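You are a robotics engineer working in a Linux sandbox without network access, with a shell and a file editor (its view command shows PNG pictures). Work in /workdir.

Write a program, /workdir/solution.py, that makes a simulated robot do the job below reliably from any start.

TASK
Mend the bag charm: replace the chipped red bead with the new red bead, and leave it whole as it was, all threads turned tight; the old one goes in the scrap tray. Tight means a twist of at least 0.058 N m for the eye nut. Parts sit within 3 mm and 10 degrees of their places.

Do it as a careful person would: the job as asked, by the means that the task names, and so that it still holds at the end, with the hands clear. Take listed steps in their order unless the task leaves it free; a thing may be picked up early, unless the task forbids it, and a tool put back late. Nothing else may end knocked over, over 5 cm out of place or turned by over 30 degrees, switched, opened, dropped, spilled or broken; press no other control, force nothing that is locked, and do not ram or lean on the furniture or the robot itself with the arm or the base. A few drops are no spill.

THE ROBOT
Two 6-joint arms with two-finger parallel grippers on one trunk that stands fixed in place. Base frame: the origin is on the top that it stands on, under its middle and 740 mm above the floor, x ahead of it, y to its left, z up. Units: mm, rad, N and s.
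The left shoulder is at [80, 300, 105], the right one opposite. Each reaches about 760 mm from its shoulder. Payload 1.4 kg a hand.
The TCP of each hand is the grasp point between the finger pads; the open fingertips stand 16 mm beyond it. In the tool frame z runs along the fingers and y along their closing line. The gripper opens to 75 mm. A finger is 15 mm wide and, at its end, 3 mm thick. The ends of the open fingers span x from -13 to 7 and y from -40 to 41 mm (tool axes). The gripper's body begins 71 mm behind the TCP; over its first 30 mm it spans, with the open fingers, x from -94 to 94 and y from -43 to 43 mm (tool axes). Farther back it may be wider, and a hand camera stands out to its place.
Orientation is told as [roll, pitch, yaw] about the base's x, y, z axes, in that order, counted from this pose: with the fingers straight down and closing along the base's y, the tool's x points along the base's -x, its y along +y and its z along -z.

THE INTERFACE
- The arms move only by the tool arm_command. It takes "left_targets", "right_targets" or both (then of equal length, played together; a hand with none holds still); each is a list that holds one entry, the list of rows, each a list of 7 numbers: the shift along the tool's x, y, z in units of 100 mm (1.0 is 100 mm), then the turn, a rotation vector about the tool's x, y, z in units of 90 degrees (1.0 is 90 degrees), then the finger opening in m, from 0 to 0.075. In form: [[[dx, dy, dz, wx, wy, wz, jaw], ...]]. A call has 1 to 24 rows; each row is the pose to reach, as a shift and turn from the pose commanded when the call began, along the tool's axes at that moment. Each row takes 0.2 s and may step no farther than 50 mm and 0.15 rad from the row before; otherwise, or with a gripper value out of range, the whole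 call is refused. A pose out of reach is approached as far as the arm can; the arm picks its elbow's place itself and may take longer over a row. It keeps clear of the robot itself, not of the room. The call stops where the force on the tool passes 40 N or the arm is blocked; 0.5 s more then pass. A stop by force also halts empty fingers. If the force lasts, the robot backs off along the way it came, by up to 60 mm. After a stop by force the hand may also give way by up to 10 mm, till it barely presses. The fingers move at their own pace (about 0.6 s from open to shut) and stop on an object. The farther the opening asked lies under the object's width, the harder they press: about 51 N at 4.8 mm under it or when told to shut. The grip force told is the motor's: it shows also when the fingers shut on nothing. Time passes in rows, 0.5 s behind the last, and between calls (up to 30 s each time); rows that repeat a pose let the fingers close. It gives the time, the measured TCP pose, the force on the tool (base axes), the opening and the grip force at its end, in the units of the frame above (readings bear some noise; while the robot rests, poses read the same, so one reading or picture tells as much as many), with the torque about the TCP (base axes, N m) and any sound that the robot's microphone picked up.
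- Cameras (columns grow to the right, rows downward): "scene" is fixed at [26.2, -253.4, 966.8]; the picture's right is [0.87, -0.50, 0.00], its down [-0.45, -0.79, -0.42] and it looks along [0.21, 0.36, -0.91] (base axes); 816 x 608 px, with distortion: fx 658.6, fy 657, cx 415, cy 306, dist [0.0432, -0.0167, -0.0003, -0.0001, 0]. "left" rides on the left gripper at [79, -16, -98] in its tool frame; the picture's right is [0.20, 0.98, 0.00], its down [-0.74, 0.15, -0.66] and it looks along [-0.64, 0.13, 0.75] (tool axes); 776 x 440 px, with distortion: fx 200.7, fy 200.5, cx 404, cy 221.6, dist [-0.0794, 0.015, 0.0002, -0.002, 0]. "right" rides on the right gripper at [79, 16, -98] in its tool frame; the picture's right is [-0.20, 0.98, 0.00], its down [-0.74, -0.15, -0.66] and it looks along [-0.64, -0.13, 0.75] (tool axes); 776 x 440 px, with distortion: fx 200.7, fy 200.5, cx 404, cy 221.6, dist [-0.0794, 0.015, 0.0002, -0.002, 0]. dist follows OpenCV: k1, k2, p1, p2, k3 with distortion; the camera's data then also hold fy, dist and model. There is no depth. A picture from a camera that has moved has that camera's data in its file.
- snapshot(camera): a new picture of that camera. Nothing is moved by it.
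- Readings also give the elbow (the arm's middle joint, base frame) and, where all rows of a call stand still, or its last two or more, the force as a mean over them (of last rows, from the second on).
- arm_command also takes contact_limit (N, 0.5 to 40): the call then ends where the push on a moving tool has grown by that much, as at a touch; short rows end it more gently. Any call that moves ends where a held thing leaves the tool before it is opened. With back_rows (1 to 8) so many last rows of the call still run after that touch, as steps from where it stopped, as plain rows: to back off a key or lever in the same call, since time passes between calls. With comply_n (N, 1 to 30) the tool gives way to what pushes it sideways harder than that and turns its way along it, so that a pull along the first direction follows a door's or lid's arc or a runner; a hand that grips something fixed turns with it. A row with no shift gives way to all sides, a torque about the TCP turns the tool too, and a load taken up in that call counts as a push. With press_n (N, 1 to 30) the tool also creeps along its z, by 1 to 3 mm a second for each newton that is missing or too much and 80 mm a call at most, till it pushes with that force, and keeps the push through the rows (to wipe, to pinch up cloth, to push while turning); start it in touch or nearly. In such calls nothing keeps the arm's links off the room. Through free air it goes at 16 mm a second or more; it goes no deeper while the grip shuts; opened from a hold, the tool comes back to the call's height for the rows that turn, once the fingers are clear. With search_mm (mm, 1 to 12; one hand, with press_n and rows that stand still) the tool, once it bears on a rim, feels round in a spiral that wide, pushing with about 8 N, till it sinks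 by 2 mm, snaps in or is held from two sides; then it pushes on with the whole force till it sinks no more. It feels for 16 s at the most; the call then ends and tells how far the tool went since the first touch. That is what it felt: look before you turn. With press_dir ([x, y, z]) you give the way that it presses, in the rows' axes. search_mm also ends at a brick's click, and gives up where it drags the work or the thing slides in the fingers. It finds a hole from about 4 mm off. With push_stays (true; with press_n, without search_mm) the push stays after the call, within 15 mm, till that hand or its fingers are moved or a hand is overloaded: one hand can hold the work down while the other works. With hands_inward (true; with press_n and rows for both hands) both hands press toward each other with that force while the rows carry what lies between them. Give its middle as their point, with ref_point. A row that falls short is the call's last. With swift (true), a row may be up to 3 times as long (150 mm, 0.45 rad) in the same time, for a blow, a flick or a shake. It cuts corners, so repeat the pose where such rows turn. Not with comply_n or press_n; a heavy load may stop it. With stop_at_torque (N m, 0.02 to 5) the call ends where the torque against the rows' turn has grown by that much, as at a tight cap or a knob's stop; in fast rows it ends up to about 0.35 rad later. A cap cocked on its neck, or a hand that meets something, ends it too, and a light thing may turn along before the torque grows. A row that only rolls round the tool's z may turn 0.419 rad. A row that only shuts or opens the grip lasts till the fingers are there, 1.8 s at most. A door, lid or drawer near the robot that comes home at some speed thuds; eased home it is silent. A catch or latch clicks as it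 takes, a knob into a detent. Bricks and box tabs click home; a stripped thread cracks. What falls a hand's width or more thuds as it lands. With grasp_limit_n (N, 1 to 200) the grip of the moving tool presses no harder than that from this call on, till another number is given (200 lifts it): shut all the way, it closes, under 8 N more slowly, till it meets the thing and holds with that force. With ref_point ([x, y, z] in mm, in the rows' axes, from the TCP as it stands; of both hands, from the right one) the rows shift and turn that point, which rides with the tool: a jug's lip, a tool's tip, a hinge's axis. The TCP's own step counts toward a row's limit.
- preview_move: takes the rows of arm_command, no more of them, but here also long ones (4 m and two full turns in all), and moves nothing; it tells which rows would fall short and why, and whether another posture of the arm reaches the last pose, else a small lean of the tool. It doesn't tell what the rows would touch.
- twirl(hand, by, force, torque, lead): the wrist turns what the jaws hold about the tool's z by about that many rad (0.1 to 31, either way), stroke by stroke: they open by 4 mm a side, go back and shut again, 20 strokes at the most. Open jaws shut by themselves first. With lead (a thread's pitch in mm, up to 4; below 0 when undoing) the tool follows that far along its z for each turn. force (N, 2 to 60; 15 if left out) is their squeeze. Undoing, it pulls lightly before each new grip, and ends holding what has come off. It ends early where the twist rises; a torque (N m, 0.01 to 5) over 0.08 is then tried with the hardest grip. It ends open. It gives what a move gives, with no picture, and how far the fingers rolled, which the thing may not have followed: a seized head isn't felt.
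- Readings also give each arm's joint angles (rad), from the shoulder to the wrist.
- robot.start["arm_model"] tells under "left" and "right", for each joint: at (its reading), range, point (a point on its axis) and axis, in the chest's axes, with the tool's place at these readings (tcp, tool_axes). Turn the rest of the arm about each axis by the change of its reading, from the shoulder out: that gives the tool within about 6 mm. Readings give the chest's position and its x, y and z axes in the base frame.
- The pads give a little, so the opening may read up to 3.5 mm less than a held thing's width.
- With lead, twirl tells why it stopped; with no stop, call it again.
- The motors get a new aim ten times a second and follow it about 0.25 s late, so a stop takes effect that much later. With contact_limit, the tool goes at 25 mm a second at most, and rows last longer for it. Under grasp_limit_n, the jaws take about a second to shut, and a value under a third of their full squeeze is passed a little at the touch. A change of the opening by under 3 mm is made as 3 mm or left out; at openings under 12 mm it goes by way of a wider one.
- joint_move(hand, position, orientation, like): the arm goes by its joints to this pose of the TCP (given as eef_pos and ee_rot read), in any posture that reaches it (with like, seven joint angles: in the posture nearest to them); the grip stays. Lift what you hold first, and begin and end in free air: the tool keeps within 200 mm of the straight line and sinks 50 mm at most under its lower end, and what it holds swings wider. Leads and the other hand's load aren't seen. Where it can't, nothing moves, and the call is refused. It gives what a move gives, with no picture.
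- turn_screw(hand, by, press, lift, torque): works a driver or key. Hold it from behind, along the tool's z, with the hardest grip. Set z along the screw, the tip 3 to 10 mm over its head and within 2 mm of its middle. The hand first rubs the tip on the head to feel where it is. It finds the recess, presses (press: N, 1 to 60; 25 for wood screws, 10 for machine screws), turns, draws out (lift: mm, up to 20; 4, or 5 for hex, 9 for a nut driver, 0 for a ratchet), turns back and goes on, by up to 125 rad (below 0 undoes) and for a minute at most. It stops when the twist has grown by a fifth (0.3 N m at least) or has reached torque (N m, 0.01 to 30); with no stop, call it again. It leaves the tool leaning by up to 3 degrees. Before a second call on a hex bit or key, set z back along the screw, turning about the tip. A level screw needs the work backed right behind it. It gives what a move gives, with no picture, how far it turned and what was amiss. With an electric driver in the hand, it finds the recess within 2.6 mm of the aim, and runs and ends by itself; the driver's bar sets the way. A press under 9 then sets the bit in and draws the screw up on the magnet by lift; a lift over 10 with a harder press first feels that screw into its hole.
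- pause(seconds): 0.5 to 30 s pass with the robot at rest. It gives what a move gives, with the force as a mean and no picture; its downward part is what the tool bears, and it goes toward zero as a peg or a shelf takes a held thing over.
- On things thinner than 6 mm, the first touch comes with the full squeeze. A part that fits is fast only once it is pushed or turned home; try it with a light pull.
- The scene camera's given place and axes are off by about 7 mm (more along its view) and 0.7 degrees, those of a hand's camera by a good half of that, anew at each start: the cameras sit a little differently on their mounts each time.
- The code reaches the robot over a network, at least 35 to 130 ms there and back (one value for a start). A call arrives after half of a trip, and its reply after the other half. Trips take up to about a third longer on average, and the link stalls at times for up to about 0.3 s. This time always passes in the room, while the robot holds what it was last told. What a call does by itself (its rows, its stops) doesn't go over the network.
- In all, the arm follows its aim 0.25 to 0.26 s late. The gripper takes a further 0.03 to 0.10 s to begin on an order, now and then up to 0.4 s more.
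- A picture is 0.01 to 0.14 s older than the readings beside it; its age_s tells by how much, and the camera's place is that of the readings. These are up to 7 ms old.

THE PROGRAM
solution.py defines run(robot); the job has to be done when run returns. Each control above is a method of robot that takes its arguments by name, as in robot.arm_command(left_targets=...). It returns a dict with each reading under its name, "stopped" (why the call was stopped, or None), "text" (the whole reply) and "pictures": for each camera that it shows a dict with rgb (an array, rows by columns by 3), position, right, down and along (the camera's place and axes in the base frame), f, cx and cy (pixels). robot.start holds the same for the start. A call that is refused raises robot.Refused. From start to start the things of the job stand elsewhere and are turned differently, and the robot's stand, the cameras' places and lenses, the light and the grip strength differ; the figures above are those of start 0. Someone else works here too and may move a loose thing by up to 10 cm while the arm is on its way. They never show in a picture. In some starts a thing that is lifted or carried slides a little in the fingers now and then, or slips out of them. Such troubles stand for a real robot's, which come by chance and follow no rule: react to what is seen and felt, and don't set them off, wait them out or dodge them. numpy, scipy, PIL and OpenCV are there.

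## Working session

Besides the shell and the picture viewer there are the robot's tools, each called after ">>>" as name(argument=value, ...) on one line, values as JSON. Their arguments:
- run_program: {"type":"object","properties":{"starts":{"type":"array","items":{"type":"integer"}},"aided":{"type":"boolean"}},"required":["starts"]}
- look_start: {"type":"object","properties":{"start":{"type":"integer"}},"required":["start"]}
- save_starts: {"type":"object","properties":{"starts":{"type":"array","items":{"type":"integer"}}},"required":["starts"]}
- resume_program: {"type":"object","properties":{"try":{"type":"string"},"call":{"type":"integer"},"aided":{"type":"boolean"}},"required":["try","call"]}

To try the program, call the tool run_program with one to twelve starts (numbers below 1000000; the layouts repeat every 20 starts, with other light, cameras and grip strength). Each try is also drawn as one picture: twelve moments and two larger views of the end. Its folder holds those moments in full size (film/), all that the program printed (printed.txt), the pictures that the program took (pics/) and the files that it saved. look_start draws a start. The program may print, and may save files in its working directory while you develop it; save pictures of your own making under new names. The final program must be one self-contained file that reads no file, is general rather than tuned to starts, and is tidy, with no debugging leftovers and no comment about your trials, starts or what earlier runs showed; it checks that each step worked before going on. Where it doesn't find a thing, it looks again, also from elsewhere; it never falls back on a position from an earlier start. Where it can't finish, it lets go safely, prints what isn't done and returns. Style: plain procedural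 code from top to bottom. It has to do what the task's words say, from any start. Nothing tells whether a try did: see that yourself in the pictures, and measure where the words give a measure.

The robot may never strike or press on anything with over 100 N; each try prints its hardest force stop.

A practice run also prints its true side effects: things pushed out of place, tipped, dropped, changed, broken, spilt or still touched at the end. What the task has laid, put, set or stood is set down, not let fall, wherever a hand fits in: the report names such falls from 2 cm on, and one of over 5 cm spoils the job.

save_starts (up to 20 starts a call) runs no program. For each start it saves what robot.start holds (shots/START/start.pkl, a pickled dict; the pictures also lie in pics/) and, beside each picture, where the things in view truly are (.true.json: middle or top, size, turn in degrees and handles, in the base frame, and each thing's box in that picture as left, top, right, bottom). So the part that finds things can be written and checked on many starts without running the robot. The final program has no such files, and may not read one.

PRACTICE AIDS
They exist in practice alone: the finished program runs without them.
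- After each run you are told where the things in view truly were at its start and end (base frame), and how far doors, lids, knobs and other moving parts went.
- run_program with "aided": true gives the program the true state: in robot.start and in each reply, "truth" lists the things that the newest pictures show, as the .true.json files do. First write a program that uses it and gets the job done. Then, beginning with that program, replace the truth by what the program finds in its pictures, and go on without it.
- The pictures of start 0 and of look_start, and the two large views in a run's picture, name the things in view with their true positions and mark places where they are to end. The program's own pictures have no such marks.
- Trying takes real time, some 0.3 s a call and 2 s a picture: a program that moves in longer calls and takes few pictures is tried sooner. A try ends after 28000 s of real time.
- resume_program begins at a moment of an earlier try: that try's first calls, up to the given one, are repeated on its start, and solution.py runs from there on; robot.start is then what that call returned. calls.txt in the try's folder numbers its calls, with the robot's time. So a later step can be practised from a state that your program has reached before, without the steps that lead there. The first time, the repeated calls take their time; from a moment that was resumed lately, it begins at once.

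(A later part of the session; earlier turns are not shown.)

```bash
cd /workdir; python3 -c "
import json,pickle
for s in range(20):
    d=json.load(open(f'shots/{s}/pics/000_scene.true.json'))
    p=pickle.load(open(f'shots/{s}/start.pkl','rb'))
    print('---',s, p['pictures']['scene']['position'], p['left_eef_pos'],p['right_eef_pos'])
    t=d if isinstance(d,list) else d.get('things',d)
    for x in t: print('   ',x if not isinstance(t,dict) else (x,t[x]))
" | cut -c1-220 | head -150
```

```text
--- 0 [  26.2 -253.4  966.8] [397.8, 296.8, 123.7] [397.3, -296.4, 127.8]
    {'name': 'wooden bead', 'centre': [205.0, 100.0, 50.0], 'size': [21.0, 21.0, 18.0], 'yaw': -90.0, 'tilt': 0, 'foot_top_z': [41.0, 59.0], 'box': [393, 312, 407, 320]}
    {'name': 'turquoise bead', 'centre': [205.0, 100.0, 69.0], 'size': [24.0, 24.0, 20.0], 'yaw': -90.0, 'tilt': 0, 'foot_top_z': [59.0, 79.0], 'box': [392, 305, 408, 316]}
    {'name': 'red bead', 'centre': [263.0, -41.0, 16.0], 'size': [27.0, 27.0, 23.0], 'yaw': -116.0, 'tilt': 0, 'foot_top_z': [4.0, 27.0], 'box': [471, 370, 489, 388]}
    {'name': 'brass spacer bead', 'centre': [205.0, 100.0, 115.0], 'size': [18.0, 18.0, 9.0], 'yaw': -90.0, 'tilt': 0, 'foot_top_z': [111.0, 120.0], 'box': [393, 296, 405, 301]}
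    {'name': 'cream bead', 'centre': [205.0, 100.0, 128.0], 'size': [21.0, 21.0, 16.0], 'yaw': -90.0, 'tilt': 0, 'foot_top_z': [120.0, 136.0], 'box': [392, 287, 407, 299]}
    {'name': 'eye nut', 'centre': [205.0, 100.0, 152.0], 'size': [21.0, 15.0, 32.0], 'yaw': -90.0, 'tilt': 0, 'foot_top_z': [136.0, 168.0], 'box': [393, 275, 405, 293]}
    {'name': 'chipped red bead', 'centre': [205.0, 100.0, 99.0], 'size': [27.0, 27.0, 23.0], 'yaw': -90.0, 'tilt': 0, 'foot_top_z': [88.0, 111.0], 'box': [390, 293, 409, 309]}
    {'name': 'charm scrap', 'top': [230.0, -160.0, 4.0], 'size': [94.0, 79.0], 'yaw': -90.0}
    {'name': 'bead sorting tray', 'centre': [235.0, 295.0, 5.0], 'size': [200.0, 150.0, 9.0], 'yaw': -90.0, 'tilt': 0, 'foot_top_z': [0.0, 9.0], 'box': [295, 162, 426, 290]}
    {'name': 'scrap tray', 'centre': [230.0, -160.0, 9.0], 'size': [100.0, 85.0, 18.0], 'yaw': -90.0, 'tilt': 0, 'foot_top_z': [0.0, 18.0], 'box': [463, 417, 549, 506]}
    {'name': 'leaflet', 'centre': [577.0, 100.0, 203.0], 'size': [420.0, 193.0, 265.0], 'yaw': -90.0, 'tilt': 0, 'foot_top_z': [70.0, 335.0], 'box': [488, -6, 823, 335]}
    {'name': 'charm bar', 'centre': [205.0, 100.0, 80.0], 'size': [14.0, 14.0, 127.0], 'yaw': -90.0, 'tilt': 0, 'foot_top_z': [17.0, 144.0], 'box': [396, 317, 406, 324]}
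    {'name': 'new bead tray', 'centre': [263.0, -41.0, 5.0], 'size': [80.0, 80.0, 9.0], 'yaw': -116.0, 'tilt': 0, 'foot_top_z': [0.0, 9.0], 'box': [451, 354, 509, 409]}
--- 1 [-72.9 318.1 846.7] [396.5, 296.3, 117.2] [396.9, -296.0, 121.8]
    {'name': 'wooden bead', 'centre': [255.0, 50.0, 50.0], 'size': [21.0, 21.0, 18.0], 'yaw': -90.0, 'tilt': 0, 'foot_top_z': [41.0, 59.0], 'box': [378, 435, 396, 446]}
    {'name': 'turquoise bead', 'centre': [255.0, 50.0, 69.0], 'size': [24.0, 24.0, 20.0], 'yaw': -90.0, 'tilt': 0, 'foot_top_z': [59.0, 79.0], 'box': [376, 423, 397, 440]}
    {'name': 'brass spacer bead', 'centre': [255.0, 50.0, 83.0], 'size': [18.0, 18.0, 9.0], 'yaw': -90.0, 'tilt': 0, 'foot_top_z': [79.0, 88.0], 'box': [379, 424, 394, 430]}
    {'name': 'red bead', 'centre': [304.0, -63.0, 16.0], 'size': [27.0, 27.0, 23.0], 'yaw': -71.0, 'tilt': 0, 'foot_top_z': [4.0, 27.0], 'box': [417, 361, 438, 382]}
    {'name': 'brass spacer bead', 'centre': [255.0, 50.0, 115.0], 'size': [18.0, 18.0, 9.0], 'yaw': -90.0, 'tilt': 0, 'foot_top_z': [111.0, 120.0], 'box': [377, 407, 394, 416]}
    {'name': 'cream bead', 'centre': [255.0, 50.0, 128.0], 'size': [21.0, 21.0, 16.0], 'yaw': -90.0, 'tilt': 0, 'foot_top_z': [120.0, 136.0], 'box': [375, 395, 395, 411]}
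    {'name': 'eye nut', 'centre': [255.0, 50.0, 152.0], 'size': [21.0, 15.0, 32.0], 'yaw': -90.0, 'tilt': 0, 'foot_top_z': [136.0, 168.0], 'box': [377, 379, 392, 404]}
    {'name': 'chipped red bead', 'centre': [255.0, 50.0, 99.0], 'size': [27.0, 27.0, 23.0], 'yaw': -90.0, 'tilt': 0, 'foot_top_z': [88.0, 111.0], 'box': [374, 406, 398, 428]}
    {'name': 'charm scrap', 'top': [280.0, -210.0, 4.0], 'size': [94.0, 79.0], 'yaw': -90.0}
    {'name': 'bead sorting tray', 'centre': [285.0, 245.0, 5.0], 'size': [200.0, 150.0, 9.0], 'yaw': -90.0, 'tilt': 0, 'foot_top_z': [0.0, 9.0], 'box': [130, 445, 350, 615]}
    {'name': 'scrap tray', 'centre': [280.0, -210.0, 9.0], 'size': [100.0, 85.0, 18.0], 'yaw': -90.0, 'tilt': 0, 'foot_top_z': [0.0, 18.0], 'box': [472, 285, 564, 363]}
    {'name': 'new bead tray', 'centre': [304.0, -63.0, 5.0], 'size': [80.0, 80.0, 9.0], 'yaw': -71.0, 'tilt': 0, 'foot_top_z': [0.0, 9.0], 'box': [387, 342, 467, 412]}
    {'name': 'charm bar', 'centre': [255.0, 50.0, 80.0], 'size': [14.0, 14.0, 127.0], 'yaw': -90.0, 'tilt': 0, 'foot_top_z': [17.0, 144.0], 'box': [379, 441, 396, 451]}
    {'name': 'leaflet', 'centre': [618.0, 51.0, 203.0], 'size': [420.0, 193.0, 265.0], 'yaw': -90.0, 'tilt': 0, 'foot_top_z': [70.0, 335.0], 'box': [-5, -3, 371, 368]}
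--- 2 [-81.2 432.9 770.9] [395.6, 296.1, 117.1] [396.7, -296.5, 121.9]
    {'name': 'wooden bead', 'centre': [255.0, 50.0, 50.0], 'size': [21.0, 21.0, 18.0], 'yaw': -90.0, 'tilt': 0, 'foot_top_z': [41.0, 59.0], 'box': [412, 456, 430, 469]}
    {'name': 'turquoise bead', 'centre': [255.0, 50.0, 69.0], 'size': [24.0, 24.0, 20.0], 'yaw': -90.0, 'tilt': 0, 'foot_top_z': [59.0, 79.0], 'box': [409, 442, 431, 460]}
    {'name': 'brass spacer bead', 'centre': [255.0, 50.0, 83.0], 'size': [18.0, 18.0, 9.0], 'yaw': -90.0, 'tilt': 0, 'foot_top_z': [79.0, 88.0], 'box': [413, 442, 428, 449]}
    {'name': 'red bead', 'centre': [276.0, -85.0, 16.0], 'size': [27.0, 27.0, 23.0], 'yaw': -112.0, 'tilt': 0, 'foot_top_z': [4.0, 27.0], 'box': [465, 387, 486, 409]}
    {'name': 'brass spacer bead', 'centre': [255.0, 50.0, 115.0], 'size': [18.0, 18.0, 9.0], 'yaw': -90.0, 'tilt': 0, 'foot_top_z': [111.0, 120.0], 'box': [412, 422, 428, 432]}
    {'name': 'cream bead', 'centre': [255.0, 50.0, 128.0], 'size': [21.0, 21.0, 16.0], 'yaw': -90.0, 'tilt': 0, 'foot_top_z': [120.0, 136.0], 'box': [410, 410, 430, 426]}
    {'name': 'eye nut', 'centre': [255.0, 50.0, 152.0], 'size': [21.0, 15.0, 32.0], 'yaw': -90.0, 'tilt': 0, 'foot_top_z': [136.0, 168.0], 'box': [412, 390, 426, 417]}
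    {'name': 'chipped red bead', 'centre': [255.0, 50.0, 99.0], 'size': [27.0, 27.0, 23.0], 'yaw': -90.0, 'tilt': 0, 'foot_top_z': [88.0, 111.0], 'box': [408, 423, 432, 445]}
    {'name': 'charm scrap', 'top': [280.0, -210.0, 4.0], 'size': [94.0, 79.0], 'yaw': -90.0}
    {'name': 'bead sorting tray', 'centre': [285.0, 245.0, 5.0], 'size': [200.0, 150.0, 9.0], 'yaw': -90.0, 'tilt': 0, 'foot_top_z': [0.0, 9.0], 'box': [161, 514, 396, 615]}
    {'name': 'scrap tray', 'centre': [280.0, -210.0, 9.0], 'size': [100.0, 85.0, 18.0], 'yaw': -90.0, 'tilt': 0, 'foot_top_z': [0.0, 18.0], 'box': [483, 310, 571, 383]}
    {'name': 'new bead tray', 'centre': [276.0, -85.0, 5.0], 'size': [80.0, 80.0, 9.0], 'yaw': -112.0, 'tilt': 0, 'foot_top_z': [0.0, 9.0], 'box': [434, 371, 517, 438]}
    {'name': 'charm bar', 'centre': [255.0, 50.0, 80.0], 'size': [14.0, 14.0, 127.0], 'yaw': -90.0, 'tilt': 0, 'foot_top_z': [17.0, 144.0], 'box': [413, 464, 429, 474]}
    {'name': 'leaflet', 'centre': [627.0, 50.0, 203.0], 'size': [420.0, 193.0, 265.0], 'yaw': -90.0, 'tilt': 0, 'foot_top_z': [70.0, 335.0], 'box': [-4, 52, 366, 353]}
--- 3 [-163.1 -494.5  701.7] [396.4, 296.3, 119.6] [392.7, -296.2, 124.7]
    {'name': 'wooden bead', 'centre': [255.0, 100.0, 50.0], 'size': [21.0, 21.0, 18.0], 'yaw': -90.0, 'tilt': 0, 'foot_top_z': [41.0, 59.0], 'box': [355, 366, 371, 381]}
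    {'name': 'turquoise bead', 'centre': [255.0, 100.0, 69.0], 'size': [24.0, 24.0, 20.0], 'yaw': -90.0, 'tilt': 0, 'foot_top_z': [59.0, 79.0], 'box': [352, 353, 372, 370]}
    {'name': 'brass spacer bead', 'centre': [255.0, 100.0, 83.0], 'size': [18.0, 18.0, 9.0], 'yaw': -90.0, 'tilt': 0, 'foot_top_z': [79.0, 88.0], 'box': [355, 349, 370, 357]}
    {'name': 'red bead', 'centre': [273.0, -17.0, 16.0], 'size': [27.0, 27.0, 23.0], 'yaw': -89.0, 'tilt': 0, 'foot_top_z': [4.0, 27.0], 'box': [426, 427, 450, 452]}
    {'name': 'brass spacer bead', 'centre': [255.0, 100.0, 115.0], 'size': [18.0, 18.0, 9.0], 'yaw': -90.0, 'tilt': 0, 'foot_top_z': [111.0, 120.0], 'box': [353, 327, 368, 337]}
    {'name': 'cream bead', 'centre': [255.0, 100.0, 128.0], 'size': [21.0, 21.0, 16.0], 'yaw': -90.0, 'tilt': 0, 'foot_top_z': [120.0, 136.0], 'box': [351, 315, 369, 330]}
    {'name': 'eye nut', 'centre': [255.0, 100.0, 152.0], 'size': [21.0, 15.0, 32.0], 'yaw': -90.0, 'tilt': 0, 'foot_top_z': [136.0, 168.0], 'box': [353, 292, 367, 320]}
    {'name': 'chipped red bead', 'centre': [255.0, 100.0, 99.0], 'size': [27.0, 27.0, 23.0], 'yaw': -90.0, 'tilt': 0, 'foot_top_z': [88.0, 111.0], 'box': [350, 331, 373, 353]}
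    {'name': 'charm scrap', 'top': [280.0, -160.0, 4.0], 'size': [94.0, 79.0], 'yaw': -90.0}
    {'name': 'bead sorting tray', 'centre': [285.0, 295.0, 5.0], 'size': [200.0, 150.0, 9.0], 'yaw': -90.0, 'tilt': 0, 'foot_top_z': [0.0, 9.0], 'box': [215, 264, 383, 377]}
    {'name': 'scrap tray', 'centre': [280.0, -160.0, 9.0], 'size': [100.0, 85.0, 18.0], 'yaw': -90.0, 'tilt': 0, 'foot_top_z': [0.0, 18.0], 'box': [474, 466, 542, 550]}
    {'name': 'charm bar', 'centre': [255.0, 100.0, 80.0], 'size': [14.0, 14.0, 127.0], 'yaw': -90.0, 'tilt': 0, 'foot_top_z': [17.0, 144.0], 'box': [355, 378, 371, 387]}
    {'name': 'leaflet', 'centre': [627.0, 100.0, 203.0], 'size': [420.0, 193.0, 265.0], 'yaw': -90.0, 'tilt': 0, 'foot_top_z': [70.0, 335.0], 'box': [423, 13, 781, 347]}
    {'name': 'new bead tray', 'centre': [273.0, -17.0, 5.0], 'size': [80.0, 80.0, 9.0], 'yaw': -89.0, 'tilt': 0, 'foot_top_z': [0.0, 9.0], 'box': [391, 411, 486, 485]}
--- 4 [ -92.4 -539.4  735.4] [397.7, 296.0, 118.9] [397.8, -296.5, 121.6]
    {'name': 'wooden bead', 'centre': [255.0, 50.0, 50.0], 'size': [21.0, 21.0, 18.0], 'yaw': -90.0, 'tilt': 0, 'foot_top_z': [41.0, 59.0], 'box': [387, 348, 402, 360]}
    {'name': 'turquoise bead', 'centre': [255.0, 50.0, 69.0], 'size': [24.0, 24.0, 20.0], 'yaw': -90.0, 'tilt': 0, 'foot_top_z': [59.0, 79.0], 'box': [385, 335, 404, 351]}
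    {'name': 'brass spacer bead', 'centre': [255.0, 50.0, 83.0], 'size': [18.0, 18.0, 9.0], 'yaw': -90.0, 'tilt': 0, 'foot_top_z': [79.0, 88.0], 'box': [388, 333, 401, 341]}
    {'name': 'red bead', 'centre': [292.0, -76.0, 16.0], 'size': [27.0, 27.0, 23.0], 'yaw': -83.0, 'tilt': 0, 'foot_top_z': [4.0, 27.0], 'box': [459, 408, 480, 430]}
    {'name': 'brass spacer bead', 'centre': [255.0, 50.0, 115.0], 'size': [18.0, 18.0, 9.0], 'yaw': -90.0, 'tilt': 0, 'foot_top_z': [111.0, 120.0], 'box': [387, 314, 401, 322]}
    {'name': 'cream bead', 'centre': [255.0, 50.0, 128.0], 'size': [21.0, 21.0, 16.0], 'yaw': -90.0, 'tilt': 0, 'foot_top_z': [120.0, 136.0], 'box': [386, 304, 402, 316]}
    {'name': 'eye nut', 'centre': [255.0, 50.0, 152.0], 'size': [21.0, 15.0, 32.0], 'yaw': -90.0, 'tilt': 0, 'foot_top_z': [136.0, 168.0], 'box': [388, 283, 400, 308]}
    {'name': 'chipped red bead', 'centre': [255.0, 50.0, 99.0], 'size': [27.0, 27.0, 23.0], 'yaw': -90.0, 'tilt': 0, 'foot_top_z': [88.0, 111.0], 'box': [384, 316, 405, 336]}
    {'name': 'charm scrap', 'top': [280.0, -210.0, 4.0], 'size': [94.0, 79.0], 'yaw': -90.0}
    {'name': 'bead sorting tray', 'centre': [285.0, 245.0, 5.0], 'size': [200.0, 150.0, 9.0], 'yaw': -90.0, 'tilt': 0, 'foot_top_z': [0.0, 9.0], 'box': [278, 242, 421, 346]}
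    {'name': 'scrap tray', 'centre': [280.0, -210.0, 9.0], 'size': [100.0, 85.0, 18.0], 'yaw': -90.0, 'tilt': 0, 'foot_top_z': [0.0, 18.0], 'box': [518, 486, 583, 554]}
    {'name': 'new bead tray', 'centre': [292.0, -76.0, 5.0], 'size': [80.0, 80.0, 9.0], 'yaw': -83.0, 'tilt': 0, 'foot_top_z': [0.0, 9.0], 'box': [427, 391, 497, 461]}
    {'name': 'leaflet', 'centre': [616.0, 120.0, 203.0], 'size': [420.0, 193.0, 265.0], 'yaw': -90.0, 'tilt': 0, 'foot_top_z': [70.0, 335.0], 'box': [443, 12, 755, 280]}
    {'name': 'charm bar', 'centre': [255.0, 50.0, 80.0], 'size': [14.0, 14.0, 127.0], 'yaw': -90.0, 'tilt': 0, 'foot_top_z': [17.0, 144.0], 'box': [388, 356, 401, 366]}
--- 5 [-373.7 1831.1 1060.7] [393.2, 296.6, 118.1] [395.7, -296.3, 122.3]
    {'name': 'wooden bead', 'centre': [255.0, 150.0, 50.0], 'size': [21.0, 21.0, 18.0], 'yaw': -90.0, 'tilt': 0, 'foot_top_z': [41.0, 59.0], 'box': [417, 378, 425, 385]}
    {'name': 'turquoise bead', 'centre': [255.0, 150.0, 69.0], 'size': [24.0, 24.0, 20.0], 'yaw': -90.0, 'tilt': 0, 'foot_top_z': [59.0, 79.0], 'box': [417, 370, 425, 379]}
    {'name': 'brass spacer bead', 'centre': [255.0, 150.0, 83.0], 'size': [18.0, 18.0, 9.0], 'yaw': -90.0, 'tilt': 0, 'foot_top_z': [79.0, 88.0], 'box': [417, 368, 425, 372]}
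    {'name': 'red bead', 'centre': [301.0, 12.0, 16.0], 'size': [27.0, 27.0, 23.0], 'yaw': -66.0, 'tilt': 0, 'foot_top_z': [4.0, 27.0]}
    {'name': 'brass spacer bead', 'centre': [255.0, 150.0, 115.0], 'size': [18.0, 18.0, 9.0], 'yaw': -90.0, 'tilt': 0, 'foot_top_z': [111.0, 120.0], 'box': [417, 356, 425, 361]}
    {'name': 'cream bead', 'centre': [255.0, 150.0, 128.0], 'size': [21.0, 21.0, 16.0], 'yaw': -90.0, 'tilt': 0, 'foot_top_z': [120.0, 136.0], 'box': [417, 351, 425, 357]}
    {'name': 'eye nut', 'centre': [255.0, 150.0, 152.0], 'size': [21.0, 15.0, 32.0], 'yaw': -90.0, 'tilt': 0, 'foot_top_z': [136.0, 168.0], 'box': [418, 339, 424, 352]}
    {'name': 'chipped red bead', 'centre': [255.0, 150.0, 99.0], 'size': [27.0, 27.0, 23.0], 'yaw': -90.0, 'tilt': 0, 'foot_top_z': [88.0, 111.0], 'box': [416, 359, 426, 369]}
    {'name': 'bead sorting tray', 'centre': [285.0, 345.0, 5.0], 'size': [200.0, 150.0, 9.0], 'yaw': -90.0, 'tilt': 0, 'foot_top_z': [0.0, 9.0], 'box': [333, 406, 424, 464]}
    {'name': 'charm bar', 'centre': [255.0, 150.0, 80.0], 'size': [14.0, 14.0, 127.0], 'yaw': -90.0, 'tilt': 0, 'foot_top_z': [17.0, 144.0], 'box': [417, 383, 425, 388]}
    {'name': 'scrap tray', 'centre': [280.0, -110.0, 9.0], 'size': [100.0, 85.0, 18.0], 'yaw': -90.0, 'tilt': 0, 'foot_top_z': [0.0, 18.0], 'box': [426, 341, 464, 359]}
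    {'name': 'leaflet', 'centre': [615.0, 172.0, 203.0], 'size': [420.0, 193.0, 265.0], 'yaw': -90.0, 'tilt': 0, 'foot_top_z': [70.0, 335.0], 'box': [214, 233, 357, 399]}
    {'name': 'new bead tray', 'centre': [301.0, 12.0, 5.0], 'size': [80.0, 80.0, 9.0], 'yaw': -66.0, 'tilt': 0, 'foot_top_z': [0.0, 9.0], 'box': [408, 361, 439, 378]}
--- 6 [-207.2 -446.1  729.7] [392.8, 296.5, 118.3] [396.9, -296.6, 121.9]
    {'name': 'wooden bead', 'centre': [205.0, 50.0, 50.0], 'size': [21.0, 21.0, 18.0], 'yaw': -90.0, 'tilt': 0, 'foot_top_z': [41.0, 59.0], 'box': [399, 359, 416, 373]}
    {'name': 'turquoise bead', 'centre': [205.0, 50.0, 69.0], 'size': [24.0, 24.0, 20.0], 'yaw': -90.0, 'tilt': 0, 'foot_top_z': [59.0, 79.0], 'box': [397, 345, 417, 363]}
    {'name': 'brass spacer bead', 'centre': [205.0, 50.0, 83.0], 'size': [18.0, 18.0, 9.0], 'yaw': -90.0, 'tilt': 0, 'foot_top_z': [79.0, 88.0], 'box': [400, 344, 414, 351]}
    {'name': 'red bead', 'centre': [177.0, -81.0, 16.0], 'size': [27.0, 27.0, 23.0], 'yaw': -123.0, 'tilt': 0, 'foot_top_z': [4.0, 27.0], 'box': [452, 448, 476, 474]}
    {'name': 'brass spacer bead', 'centre': [205.0, 50.0, 115.0], 'size': [18.0, 18.0, 9.0], 'yaw': -90.0, 'tilt': 0, 'foot_top_z': [111.0, 120.0], 'box': [399, 322, 414, 332]}
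    {'name': 'cream bead', 'centre': [205.0, 50.0, 128.0], 'size': [21.0, 21.0, 16.0], 'yaw': -90.0, 'tilt': 0, 'foot_top_z': [120.0, 136.0], 'box': [397, 311, 416, 325]}
    {'name': 'eye nut', 'centre': [205.0, 50.0, 152.0], 'size': [21.0, 15.0, 32.0], 'yaw': -90.0, 'tilt': 0, 'foot_top_z': [136.0, 168.0], 'box': [400, 288, 413, 316]}
    {'name': 'chipped red bead', 'centre': [205.0, 50.0, 99.0], 'size': [27.0, 27.0, 23.0], 'yaw': -90.0, 'tilt': 0, 'foot_top_z': [88.0, 111.0], 'box': [395, 325, 418, 346]}
    {'name': 'bead sorting tray', 'centre': [235.0, 245.0, 5.0], 'size': [200.0, 150.0, 9.0], 'yaw': -90.0, 'tilt': 0, 'foot_top_z': [0.0, 9.0], 'box': [250, 244, 420, 365]}
    {'name': 'scrap tray', 'centre': [230.0, -210.0, 9.0], 'size': [100.0, 85.0, 18.0], 'yaw': -90.0, 'tilt': 0, 'foot_top_z': [0.0, 18.0], 'box': [524, 460, 602, 545]}
    {'name': 'leaflet', 'centre': [577.0, 50.0, 203.0], 'size': [420.0, 193.0, 265.0], 'yaw': -90.0, 'tilt': 0, 'foot_top_z': [70.0, 335.0], 'box': [456, -4, 834, 311]}
    {'name': 'charm bar', 'centre': [205.0, 50.0, 80.0], 'size': [14.0, 14.0, 127.0], 'yaw': -90.0, 'tilt': 0, 'foot_top_z': [17.0, 144.0], 'box': [400, 369, 415, 379]}
    {'name': 'new bead tray', 'centre': [177.0, -81.0, 5.0], 'size': [80.0, 80.0, 9.0], 'yaw': -123.0, 'tilt': 0, 'foot_top_z': [0.0, 9.0], 'box': [425, 433, 506, 502]}
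--- 7 [ -43.2 -531.   832.5] [395.0, 296.5, 119.3] [396.5, -296.3, 122.1]
    {'name': 'wooden bead', 'centre': [255.0, 100.0, 50.0], 'size': [21.0, 21.0, 18.0], 'yaw': -90.0, 'tilt': 0, 'foot_top_z': [41.0, 59.0], 'box': [381, 361, 397, 373]}
    {'name': 'turquoise bead', 'centre': [255.0, 100.0, 69.0], 'size': [24.0, 24.0, 20.0], 'yaw': -90.0, 'tilt': 0, 'foot_top_z': [59.0, 79.0], 'box': [379, 348, 398, 364]}
    {'name': 'brass spacer bead', 'centre': [255.0, 100.0, 83.0], 'size': [18.0, 18.0, 9.0], 'yaw': -90.0, 'tilt': 0, 'foot_top_z': [79.0, 88.0], 'box': [381, 346, 396, 353]}
    {'name': 'red bead', 'centre': [330.0, -32.0, 16.0], 'size': [27.0, 27.0, 23.0], 'yaw': -88.0, 'tilt': 0, 'foot_top_z': [4.0, 27.0], 'box': [482, 419, 504, 442]}
    {'name': 'brass spacer bead', 'centre': [255.0, 100.0, 115.0], 'size': [18.0, 18.0, 9.0], 'yaw': -90.0, 'tilt': 0, 'foot_top_z': [111.0, 120.0], 'box': [380, 327, 395, 336]}
    {'name': 'cream bead', 'centre': [255.0, 100.0, 128.0], 'size': [21.0, 21.0, 16.0], 'yaw': -90.0, 'tilt': 0, 'foot_top_z': [120.0, 136.0], 'box': [378, 316, 396, 330]}
    {'name': 'eye nut', 'centre': [255.0, 100.0, 152.0], 'size': [21.0, 15.0, 32.0], 'yaw': -90.0, 'tilt': 0, 'foot_top_z': [136.0, 168.0], 'box': [380, 296, 393, 321]}
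    {'name': 'chipped red bead', 'centre': [255.0, 100.0, 99.0], 'size': [27.0, 27.0, 23.0], 'yaw': -90.0, 'tilt': 0, 'foot_top_z': [88.0, 111.0], 'box': [377, 329, 399, 349]}
    {'name': 'charm scrap', 'top': [151.0, 65.0, 4.0], 'size': [94.0, 79.0], 'yaw': 173.0}
    {'name': 'bead sorting tray', 'centre': [285.0, 295.0, 5.0], 'size': [200.0, 150.0, 9.0], 'yaw': -90.0, 'tilt': 0, 'foot_top_z': [0.0, 9.0], 'box': [275, 238, 424, 354]}
    {'name': 'charm bar', 'centre': [255.0, 100.0, 80.0], 'size': [14.0, 14.0, 127.0], 'yaw': -90.0, 'tilt': 0, 'foot_top_z': [17.0, 144.0], 'box': [382, 370, 396, 378]}
    {'name': 'new bead tray', 'centre': [330.0, -32.0, 5.0], 'size': [80.0, 80.0, 9.0], 'yaw': -88.0, 'tilt': 0, 'foot_top_z': [0.0, 9.0], 'box': [450, 401, 516, 474]}
    {'name': 'leaflet', 'centre': [627.0, 100.0, 203.0], 'size': [420.0, 193.0, 265.0], 'yaw': -90.0, 'tilt': 0, 'foot_top_z': [70.0, 335.0], 'box': [485, 9, 834, 359]}
    {'name': 'scrap tray', 'centre': [151.0, 65.0, 9.0], 'size': [100.0, 85.0, 18.0], 'yaw': 173.0, 'tilt': 0, 'foot_top_z': [0.0, 18.0], 'box': [281, 396, 376, 476]}
--- 8 [ -48.5 -418.3  812.2] [396.9, 296.8, 116.8] [396.4, -296.7, 122.0]
    {'name': 'wooden bead', 'centre': [255.0, 100.0, 50.0], 'size': [21.0, 21.0, 18.0], 'yaw': -90.0, 'tilt': 0, 'foot_top_z': [41.0, 59.0], 'box': [389, 357, 406, 369]}
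    {'name': 'turquoise bead', 'centre': [255.0, 100.0, 69.0], 'size': [24.0, 24.0, 20.0], 'yaw': -90.0, 'tilt': 0, 'foot_top_z': [59.0, 79.0], 'box': [388, 345, 407, 361]}
    {'name': 'brass spacer bead', 'centre': [255.0, 100.0, 83.0], 'size': [18.0, 18.0, 9.0], 'yaw': -90.0, 'tilt': 0, 'foot_top_z': [79.0, 88.0], 'box': [390, 343, 405, 350]}
    {'name': 'red bead', 'centre': [211.0, -25.0, 16.0], 'size': [27.0, 27.0, 23.0], 'yaw': -107.0, 'tilt': 0, 'foot_top_z': [4.0, 27.0], 'box': [411, 453, 434, 478]}
    {'name': 'brass spacer bead', 'centre': [255.0, 100.0, 115.0], 'size': [18.0, 18.0, 9.0], 'yaw': -90.0, 'tilt': 0, 'foot_top_z': [111.0, 120.0], 'box': [388, 324, 404, 333]}
    {'name': 'cream bead', 'centre': [255.0, 100.0, 128.0], 'size': [21.0, 21.0, 16.0], 'yaw': -90.0, 'tilt': 0, 'foot_top_z': [120.0, 136.0], 'box': [387, 313, 405, 328]}
    {'name': 'eye nut', 'centre': [255.0, 100.0, 152.0], 'size': [21.0, 15.0, 32.0], 'yaw': -90.0, 'tilt': 0, 'foot_top_z': [136.0, 168.0], 'box': [389, 294, 402, 319]}
    {'name': 'chipped red bead', 'centre': [255.0, 100.0, 99.0], 'size': [27.0, 27.0, 23.0], 'yaw': -90.0, 'tilt': 0, 'foot_top_z': [88.0, 111.0], 'box': [385, 326, 408, 346]}
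    {'name': 'charm scrap', 'top': [280.0, -160.0, 4.0], 'size': [94.0, 79.0], 'yaw': -90.0}
    {'name': 'bead sorting tray', 'centre': [285.0, 295.0, 5.0], 'size': [200.0, 150.0, 9.0], 'yaw': -90.0, 'tilt': 0, 'foot_top_z': [0.0, 9.0], 'box': [269, 223, 425, 349]}
    {'name': 'scrap tray', 'centre': [280.0, -160.0, 9.0], 'size': [100.0, 85.0, 18.0], 'yaw': -90.0, 'tilt': 0, 'foot_top_z': [0.0, 18.0], 'box': [485, 475, 556, 579]}
    {'name': 'charm bar', 'centre': [255.0, 100.0, 80.0], 'size': [14.0, 14.0, 127.0], 'yaw': -90.0, 'tilt': 0, 'foot_top_z': [17.0, 144.0], 'box': [391, 366, 405, 374]}
    {'name': 'leaflet', 'centre': [621.0, 76.0, 203.0], 'size': [420.0, 193.0, 265.0], 'yaw': -89.0, 'tilt': 0, 'foot_top_z': [70.0, 335.0], 'box': [485, -4, 834, 383]}
    {'name': 'new bead tray', 'centre': [211.0, -25.0, 5.0], 'size': [80.0, 80.0, 9.0], 'yaw': -107.0, 'tilt': 0, 'foot_top_z': [0.0, 9.0], 'box': [382, 433, 464, 508]}
--- 9 [-267.3  781.9  881.2] [397.3, 296.5, 116.4] [396.7, -296.2, 121.9]
    {'name': 'wooden bead', 'centre': [255.0, 0.0, 50.0], 'size': [21.0, 21.0, 18.0], 'yaw': -90.0, 'tilt': 0, 'foot_top_z': [41.0, 59.0], 'box': [405, 387, 419, 398]}
    {'name': 'turquoise bead', 'centre': [255.0, 0.0, 69.0], 'size': [24.0, 24.0, 20.0], 'yaw': -90.0, 'tilt': 0, 'foot_top_z': [59.0, 79.0], 'box': [404, 376, 420, 390]}
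    {'name': 'brass spacer bead', 'centre': [255.0, 0.0, 83.0], 'size': [18.0, 18.0, 9.0], 'yaw': -90.0, 'tilt': 0, 'foot_top_z': [79.0, 88.0], 'box': [406, 374, 418, 380]}
    {'name': 'red bead', 'centre': [335.0, -138.0, 16.0], 'size': [27.0, 27.0, 23.0], 'yaw': -97.0, 'tilt': 0, 'foot_top_z': [4.0, 27.0], 'box': [415, 337, 425, 353]}
    {'name': 'brass spacer bead', 'centre': [255.0, 0.0, 115.0], 'size': [18.0, 18.0, 9.0], 'yaw': -90.0, 'tilt': 0, 'foot_top_z': [111.0, 120.0], 'box': [406, 356, 418, 363]}
    {'name': 'cream bead', 'centre': [255.0, 0.0, 128.0], 'size': [21.0, 21.0, 16.0], 'yaw': -90.0, 'tilt': 0, 'foot_top_z': [120.0, 136.0], 'box': [405, 346, 419, 358]}
    {'name': 'eye nut', 'centre': [255.0, 0.0, 152.0], 'size': [21.0, 15.0, 32.0], 'yaw': -90.0, 'tilt': 0, 'foot_top_z': [136.0, 168.0], 'box': [407, 329, 417, 349]}
    {'name': 'chipped red bead', 'centre': [255.0, 0.0, 99.0], 'size': [27.0, 27.0, 23.0], 'yaw': -90.0, 'tilt': 0, 'foot_top_z': [88.0, 111.0], 'box': [403, 359, 421, 375]}
    {'name': 'charm scrap', 'top': [280.0, -260.0, 4.0], 'size': [94.0, 79.0], 'yaw': -90.0}
    {'name': 'scrap tray', 'centre': [280.0, -260.0, 9.0], 'size': [100.0, 85.0, 18.0], 'yaw': -90.0, 'tilt': 0, 'foot_top_z': [0.0, 18.0], 'box': [447, 300, 513, 347]}
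    {'name': 'bead sorting tray', 'centre': [285.0, 195.0, 5.0], 'size': [200.0, 150.0, 9.0], 'yaw': -90.0, 'tilt': 0, 'foot_top_z': [0.0, 9.0], 'box': [229, 436, 400, 558]}
    {'name': 'new bead tray', 'centre': [335.0, -138.0, 5.0], 'size': [80.0, 80.0, 9.0], 'yaw': -97.0, 'tilt': 0, 'foot_top_z': [0.0, 9.0], 'box': [386, 329, 450, 371]}
    {'name': 'charm bar', 'centre': [255.0, 0.0, 80.0], 'size': [14.0, 14.0, 127.0], 'yaw': -90.0, 'tilt': 0, 'foot_top_z': [17.0, 144.0], 'box': [406, 395, 418, 403]}
    {'name': 'leaflet', 'centre': [627.0, 0.0, 203.0], 'size': [420.0, 193.0, 265.0], 'yaw': -90.0, 'tilt': 0, 'foot_top_z': [70.0, 335.0], 'box': [68, 109, 350, 368]}
--- 10 [ -61.  -469.   845.2] [397.4, 296.6, 116.4] [396.8, -296.7, 122.0]
    {'name': 'wooden bead', 'centre': [255.0, 150.0, 50.0], 'size': [21.0, 21.0, 18.0], 'yaw': -90.0, 'tilt': 0, 'foot_top_z': [41.0, 59.0], 'box': [362, 331, 378, 344]}
    {'name': 'turquoise bead', 'centre': [255.0, 150.0, 69.0], 'size': [24.0, 24.0, 20.0], 'yaw': -90.0, 'tilt': 0, 'foot_top_z': [59.0, 79.0], 'box': [360, 320, 379, 335]}Traceback (most recent call last):
  File "<string>", line 8, in <module>
    for x in t: print('   ',x if not isinstance(t,dict) else (x,t[x]))
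                ~~~~~^^^^^^^^^^^^^^^^^^^^^^^^^^^^^^^^^^^^^^^^^^^^^^^^^
BrokenPipeError: [Errno 32] Broken pipe
```

```bash
cd /workdir; python3 -c "
import json,pickle,numpy as np
from PIL import Image
ims=[]
for s in range(20):
    d=json.load(open(f'shots/{s}/pics/000_scene.true.json'))
    p=pickle.load(open(f'shots/{s}/start.pkl','rb'))
    T={x['name']:x for x in d['things']}
    def g(n):
        return (tuple(int(v) for v in T[n]['centre'][:2]),int(T[n]['yaw'])) if n in T else None
    print(s, p['pictures']['scene']['position'].round(), p['pictures']['scene']['f'],'bar',g('charm bar'),'sort',g('bead sorting tray'),'scrap',g('scrap tray'),'new',g('new bead tray'),'leaf',g('leaflet'),[ (x['name'][:4],int(x['centre'][2])) for x in d['things'] if 'bead' in x['name'] and 'tray' not in x['name']].__len__())
    ims.append(p['pictures']['scene']['rgb'])
for k in range(0,20,4):
    a=np.vstack([np.hstack(ims[k:k+2]),np.hstack(ims[k+2:k+4])])
    Image.fromarray(a).save(f'/tmp/m{k//4}.png')
"
```

```text
0 [  26. -253.  967.] 658.6 bar ((205, 100), -90) sort ((235, 295), -90) scrap ((230, -160), -90) new ((263, -41), -116) leaf ((577, 100), -90) 6
1 [-73. 318. 847.] 750.7 bar ((255, 50), -90) sort ((285, 245), -90) scrap ((280, -210), -90) new ((304, -63), -71) leaf ((618, 51), -90) 7
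2 [-81. 433. 771.] 750.1 bar ((255, 50), -90) sort ((285, 245), -90) scrap ((280, -210), -90) new ((276, -85), -112) leaf ((627, 50), -90) 7
3 [-163. -494.  702.] 806.6 bar ((255, 100), -90) sort ((285, 295), -90) scrap ((280, -160), -90) new ((273, -17), -89) leaf ((627, 100), -90) 7
4 [ -92. -539.  735.] 716.4 bar ((255, 50), -90) sort ((285, 245), -90) scrap ((280, -210), -90) new ((292, -76), -83) leaf ((616, 120), -90) 7
5 [-374. 1831. 1061.] 809.2 bar ((255, 150), -90) sort ((285, 345), -90) scrap ((280, -110), -90) new ((301, 12), -66) leaf ((615, 172), -90) 7
6 [-207. -446.  730.] 775.5 bar ((205, 50), -90) sort ((235, 245), -90) scrap ((230, -210), -90) new ((177, -81), -123) leaf ((577, 50), -90) 7
7 [ -43. -531.  832.] 809.2 bar ((255, 100), -90) sort ((285, 295), -90) scrap ((151, 65), 173) new ((330, -32), -88) leaf ((627, 100), -90) 7
8 [ -48. -418.  812.] 777.7 bar ((255, 100), -90) sort ((285, 295), -90) scrap ((280, -160), -90) new ((211, -25), -107) leaf ((621, 76), -89) 7
9 [-267.  782.  881.] 809.2 bar ((255, 0), -90) sort ((285, 195), -90) scrap ((280, -260), -90) new ((335, -138), -97) leaf ((627, 0), -90) 7
10 [ -61. -469.  845.] 790.0 bar ((255, 150), -90) sort ((285, 345), -90) scrap ((280, -110), -90) new ((208, 19), -115) leaf ((627, 150), -90) 7
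11 [-115.  474.  727.] 746.5 bar ((255, 50), -90) sort ((285, 245), -90) scrap ((280, -210), -90) new ((215, -86), -86) leaf ((623, 69), -90) 7
12 [-82. 460. 749.] 751.9 bar ((255, 50), -90) sort ((285, 245), -90) scrap ((280, -210), -90) new ((329, -69), -86) leaf ((627, 50), -90) 7
13 [-21. 428. 837.] 801.1 bar ((255, 0), -90) sort ((285, 195), -90) scrap ((280, -260), -90) new ((308, -134), -71) leaf ((627, 0), -90) 7
14 [-121. -512.  765.] 798.7 bar ((205, 100), -90) sort ((235, 295), -90) scrap ((230, -160), -90) new ((208, -42), -106) leaf ((570, 117), -89) 7
15 [ 135. -182.  991.] 647.6 bar None sort ((285, 295), -90) scrap ((280, -160), -90) new ((335, -26), -106) leaf ((616, 91), -90) 5
16 [ 17. 485. 781.] 753.7 bar ((255, 50), -90) sort ((285, 245), -90) scrap ((280, -210), -90) new ((289, -72), -71) leaf ((627, 50), -90) 7
17 [  90. -560.  825.] 736.4 bar ((255, 50), -90) sort ((285, 245), -90) scrap ((280, -210), -90) new ((201, -84), -83) leaf ((621, 143), -91) 7
18 [ -71. -580.  669.] 692.5 bar ((255, 50), -90) sort ((285, 245), -90) scrap ((280, -210), -90) new ((332, -89), -105) leaf ((623, 91), -90) 7
19 [-44. 484. 782.] 806.8 bar ((255, 0), -90) sort ((285, 195), -90) scrap ((280, -260), -90) new ((282, -119), -86) leaf ((627, 0), -90) 7
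```

View /tmp/m0.png

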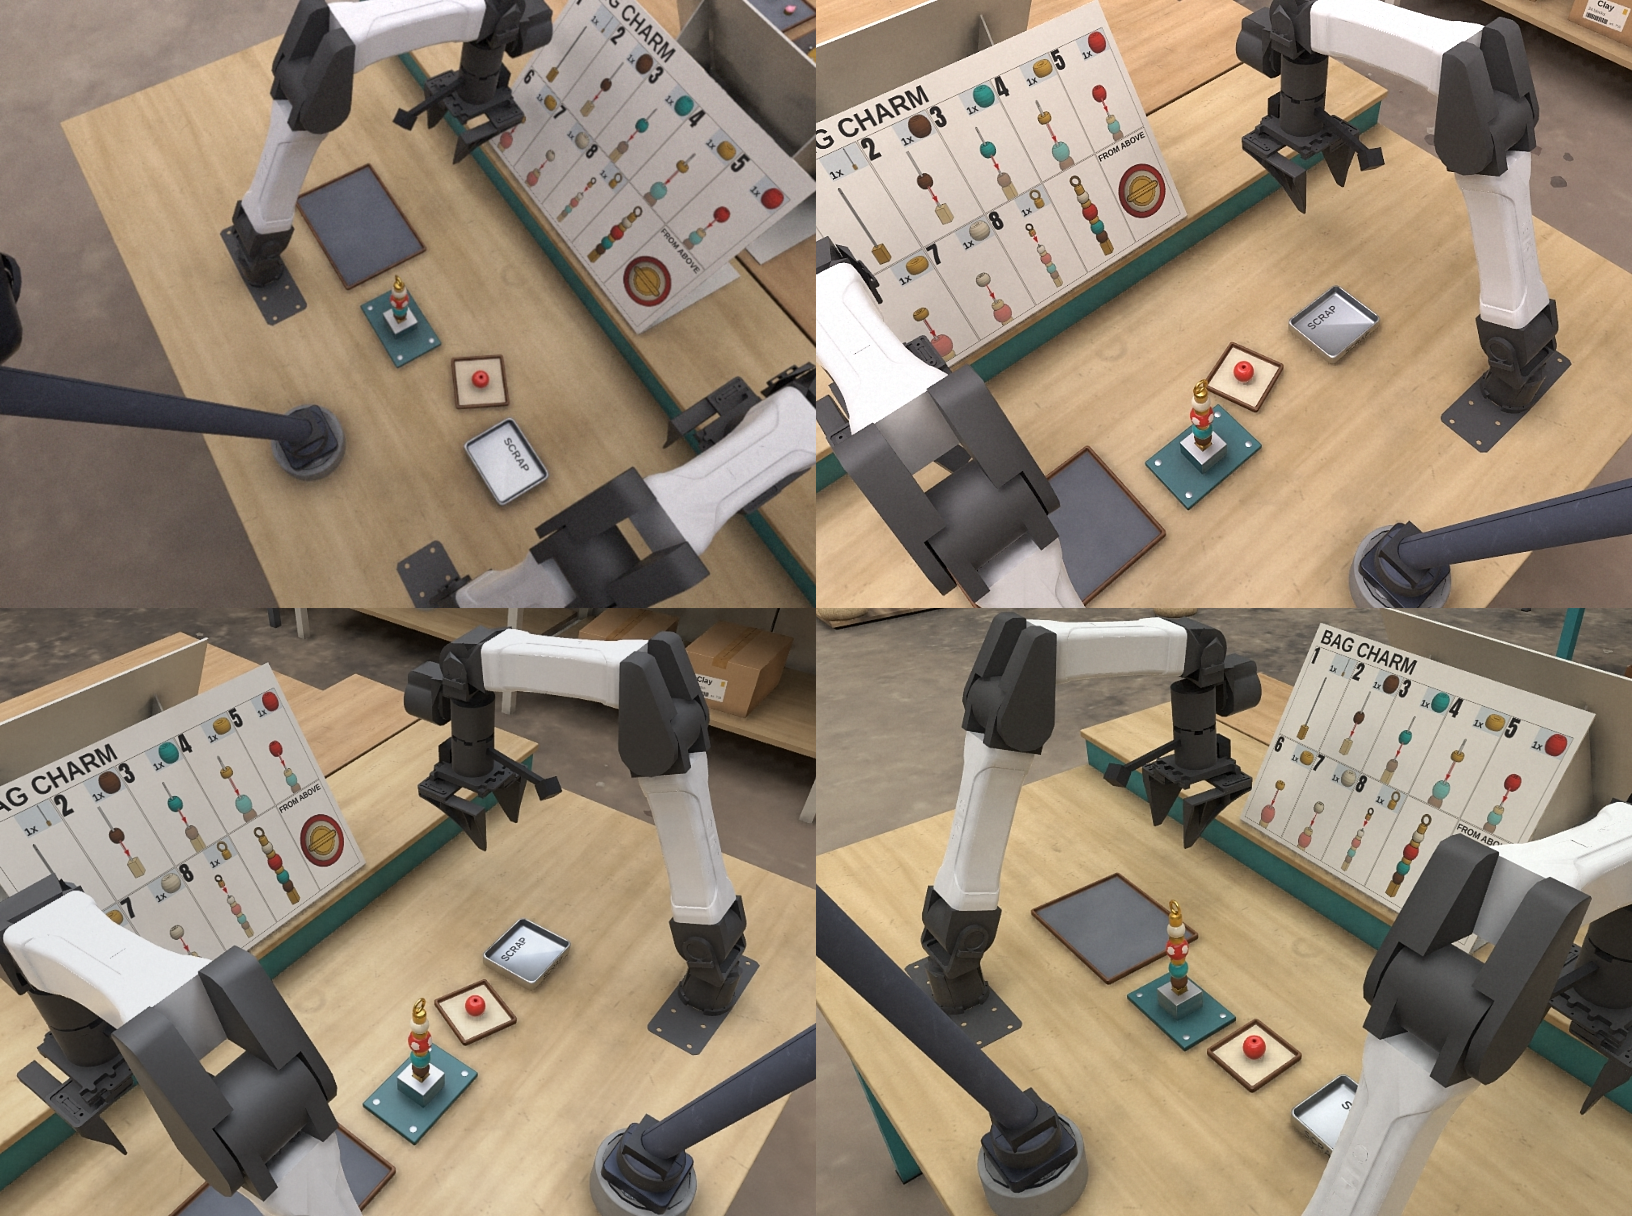

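View /tmp/m1.png

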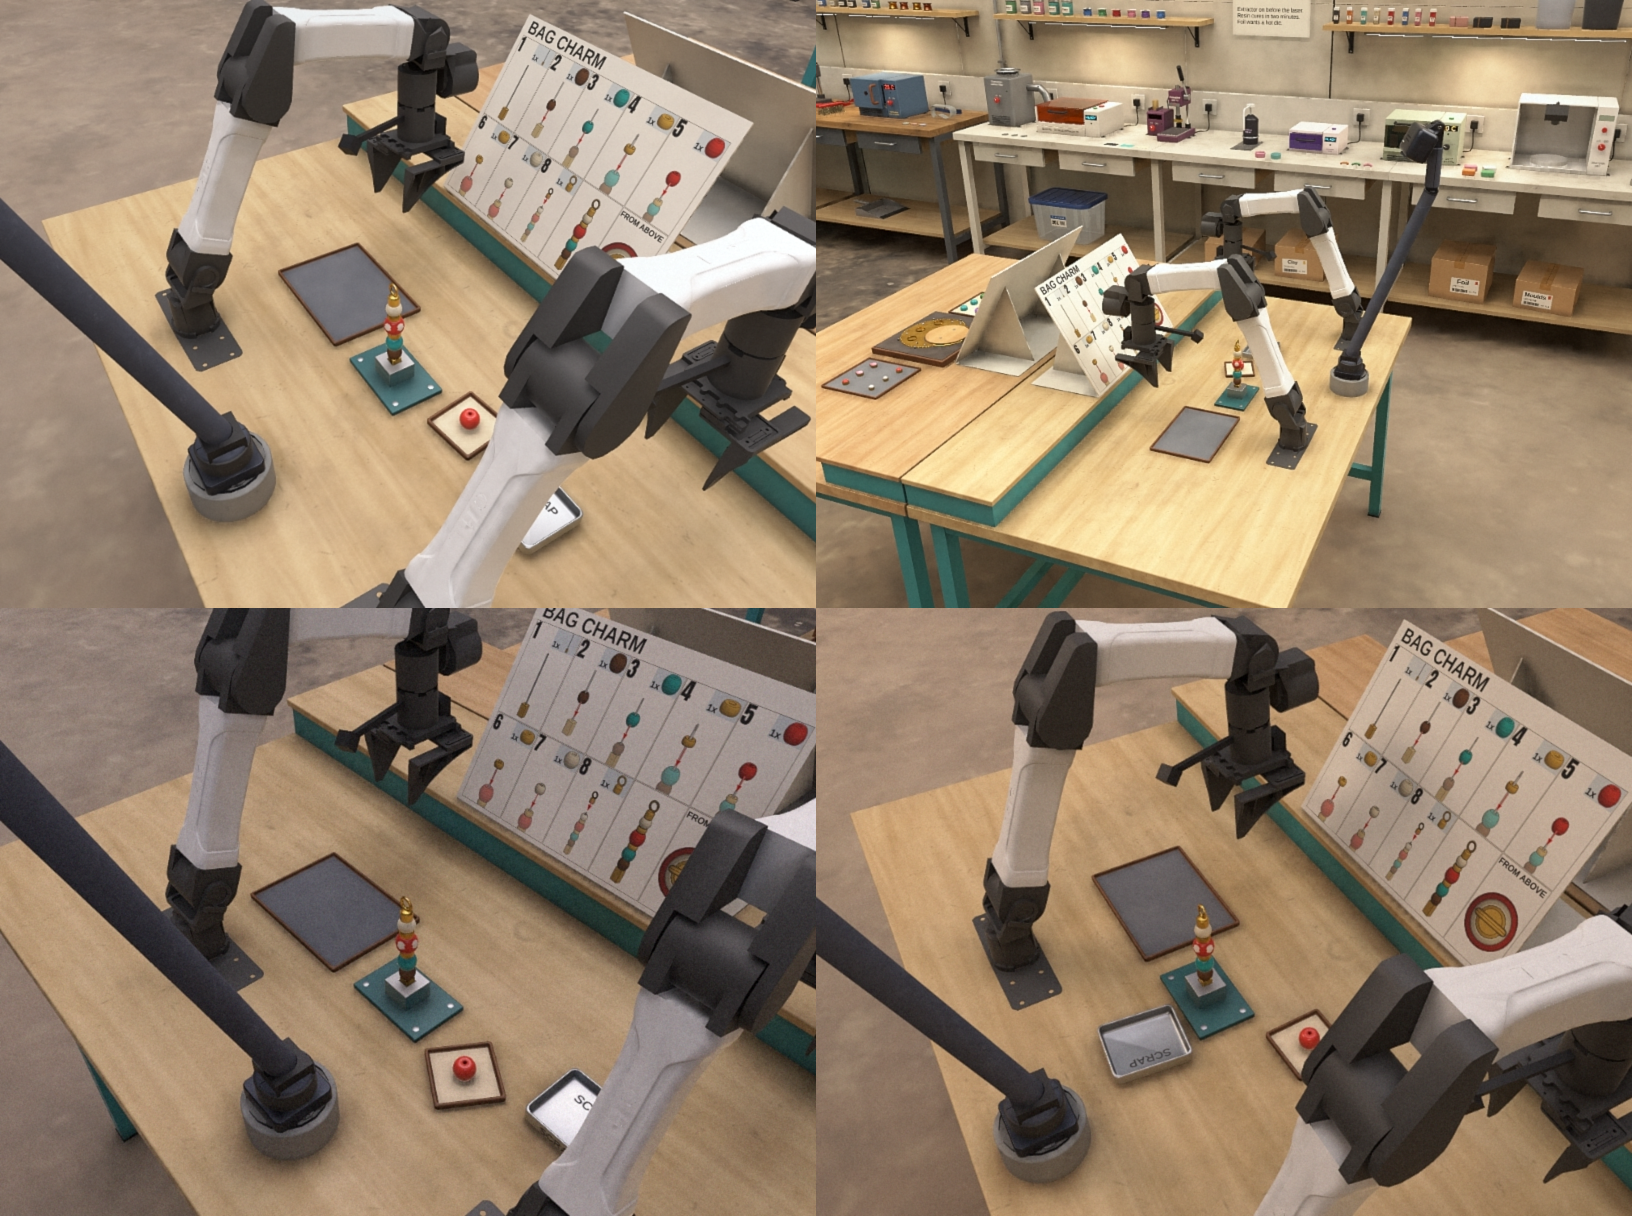

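```bash
cd /workdir; python3 -c "
import json,pickle,numpy as np,cv2
from PIL import Image
ims=[]
for s in range(20):
    d=json.load(open(f'shots/{s}/pics/000_scene.true.json'))
    p=pickle.load(open(f'shots/{s}/start.pkl','rb'))
    T={x['name']:x for x in d['things']}
    b=T['chipped red bead']['box']; cx=(b[0]+b[2])//2; cy=(b[1]+b[3])//2
    im=p['pictures']['scene']['rgb'][cy-60:cy+70,cx-25:cx+25]
    ims.append(cv2.resize(im,None,fx=3.4,fy=3.4,interpolation=cv2.INTER_CUBIC))
Image.fromarray(np.vstack([np.hstack(ims[:10]),np.hstack(ims[10:])])).save('/tmp/a.png')
p=pickle.load(open(f'shots/7/start.pkl','rb'))
Image.fromarray(cv2.resize(p['pictures']['scene']['rgb'][0:370,480:816],None,fx=3,fy=3,interpolation=cv2.INTER_CUBIC)).save('/tmp/b.png')
"
```

```text
(no output)
```

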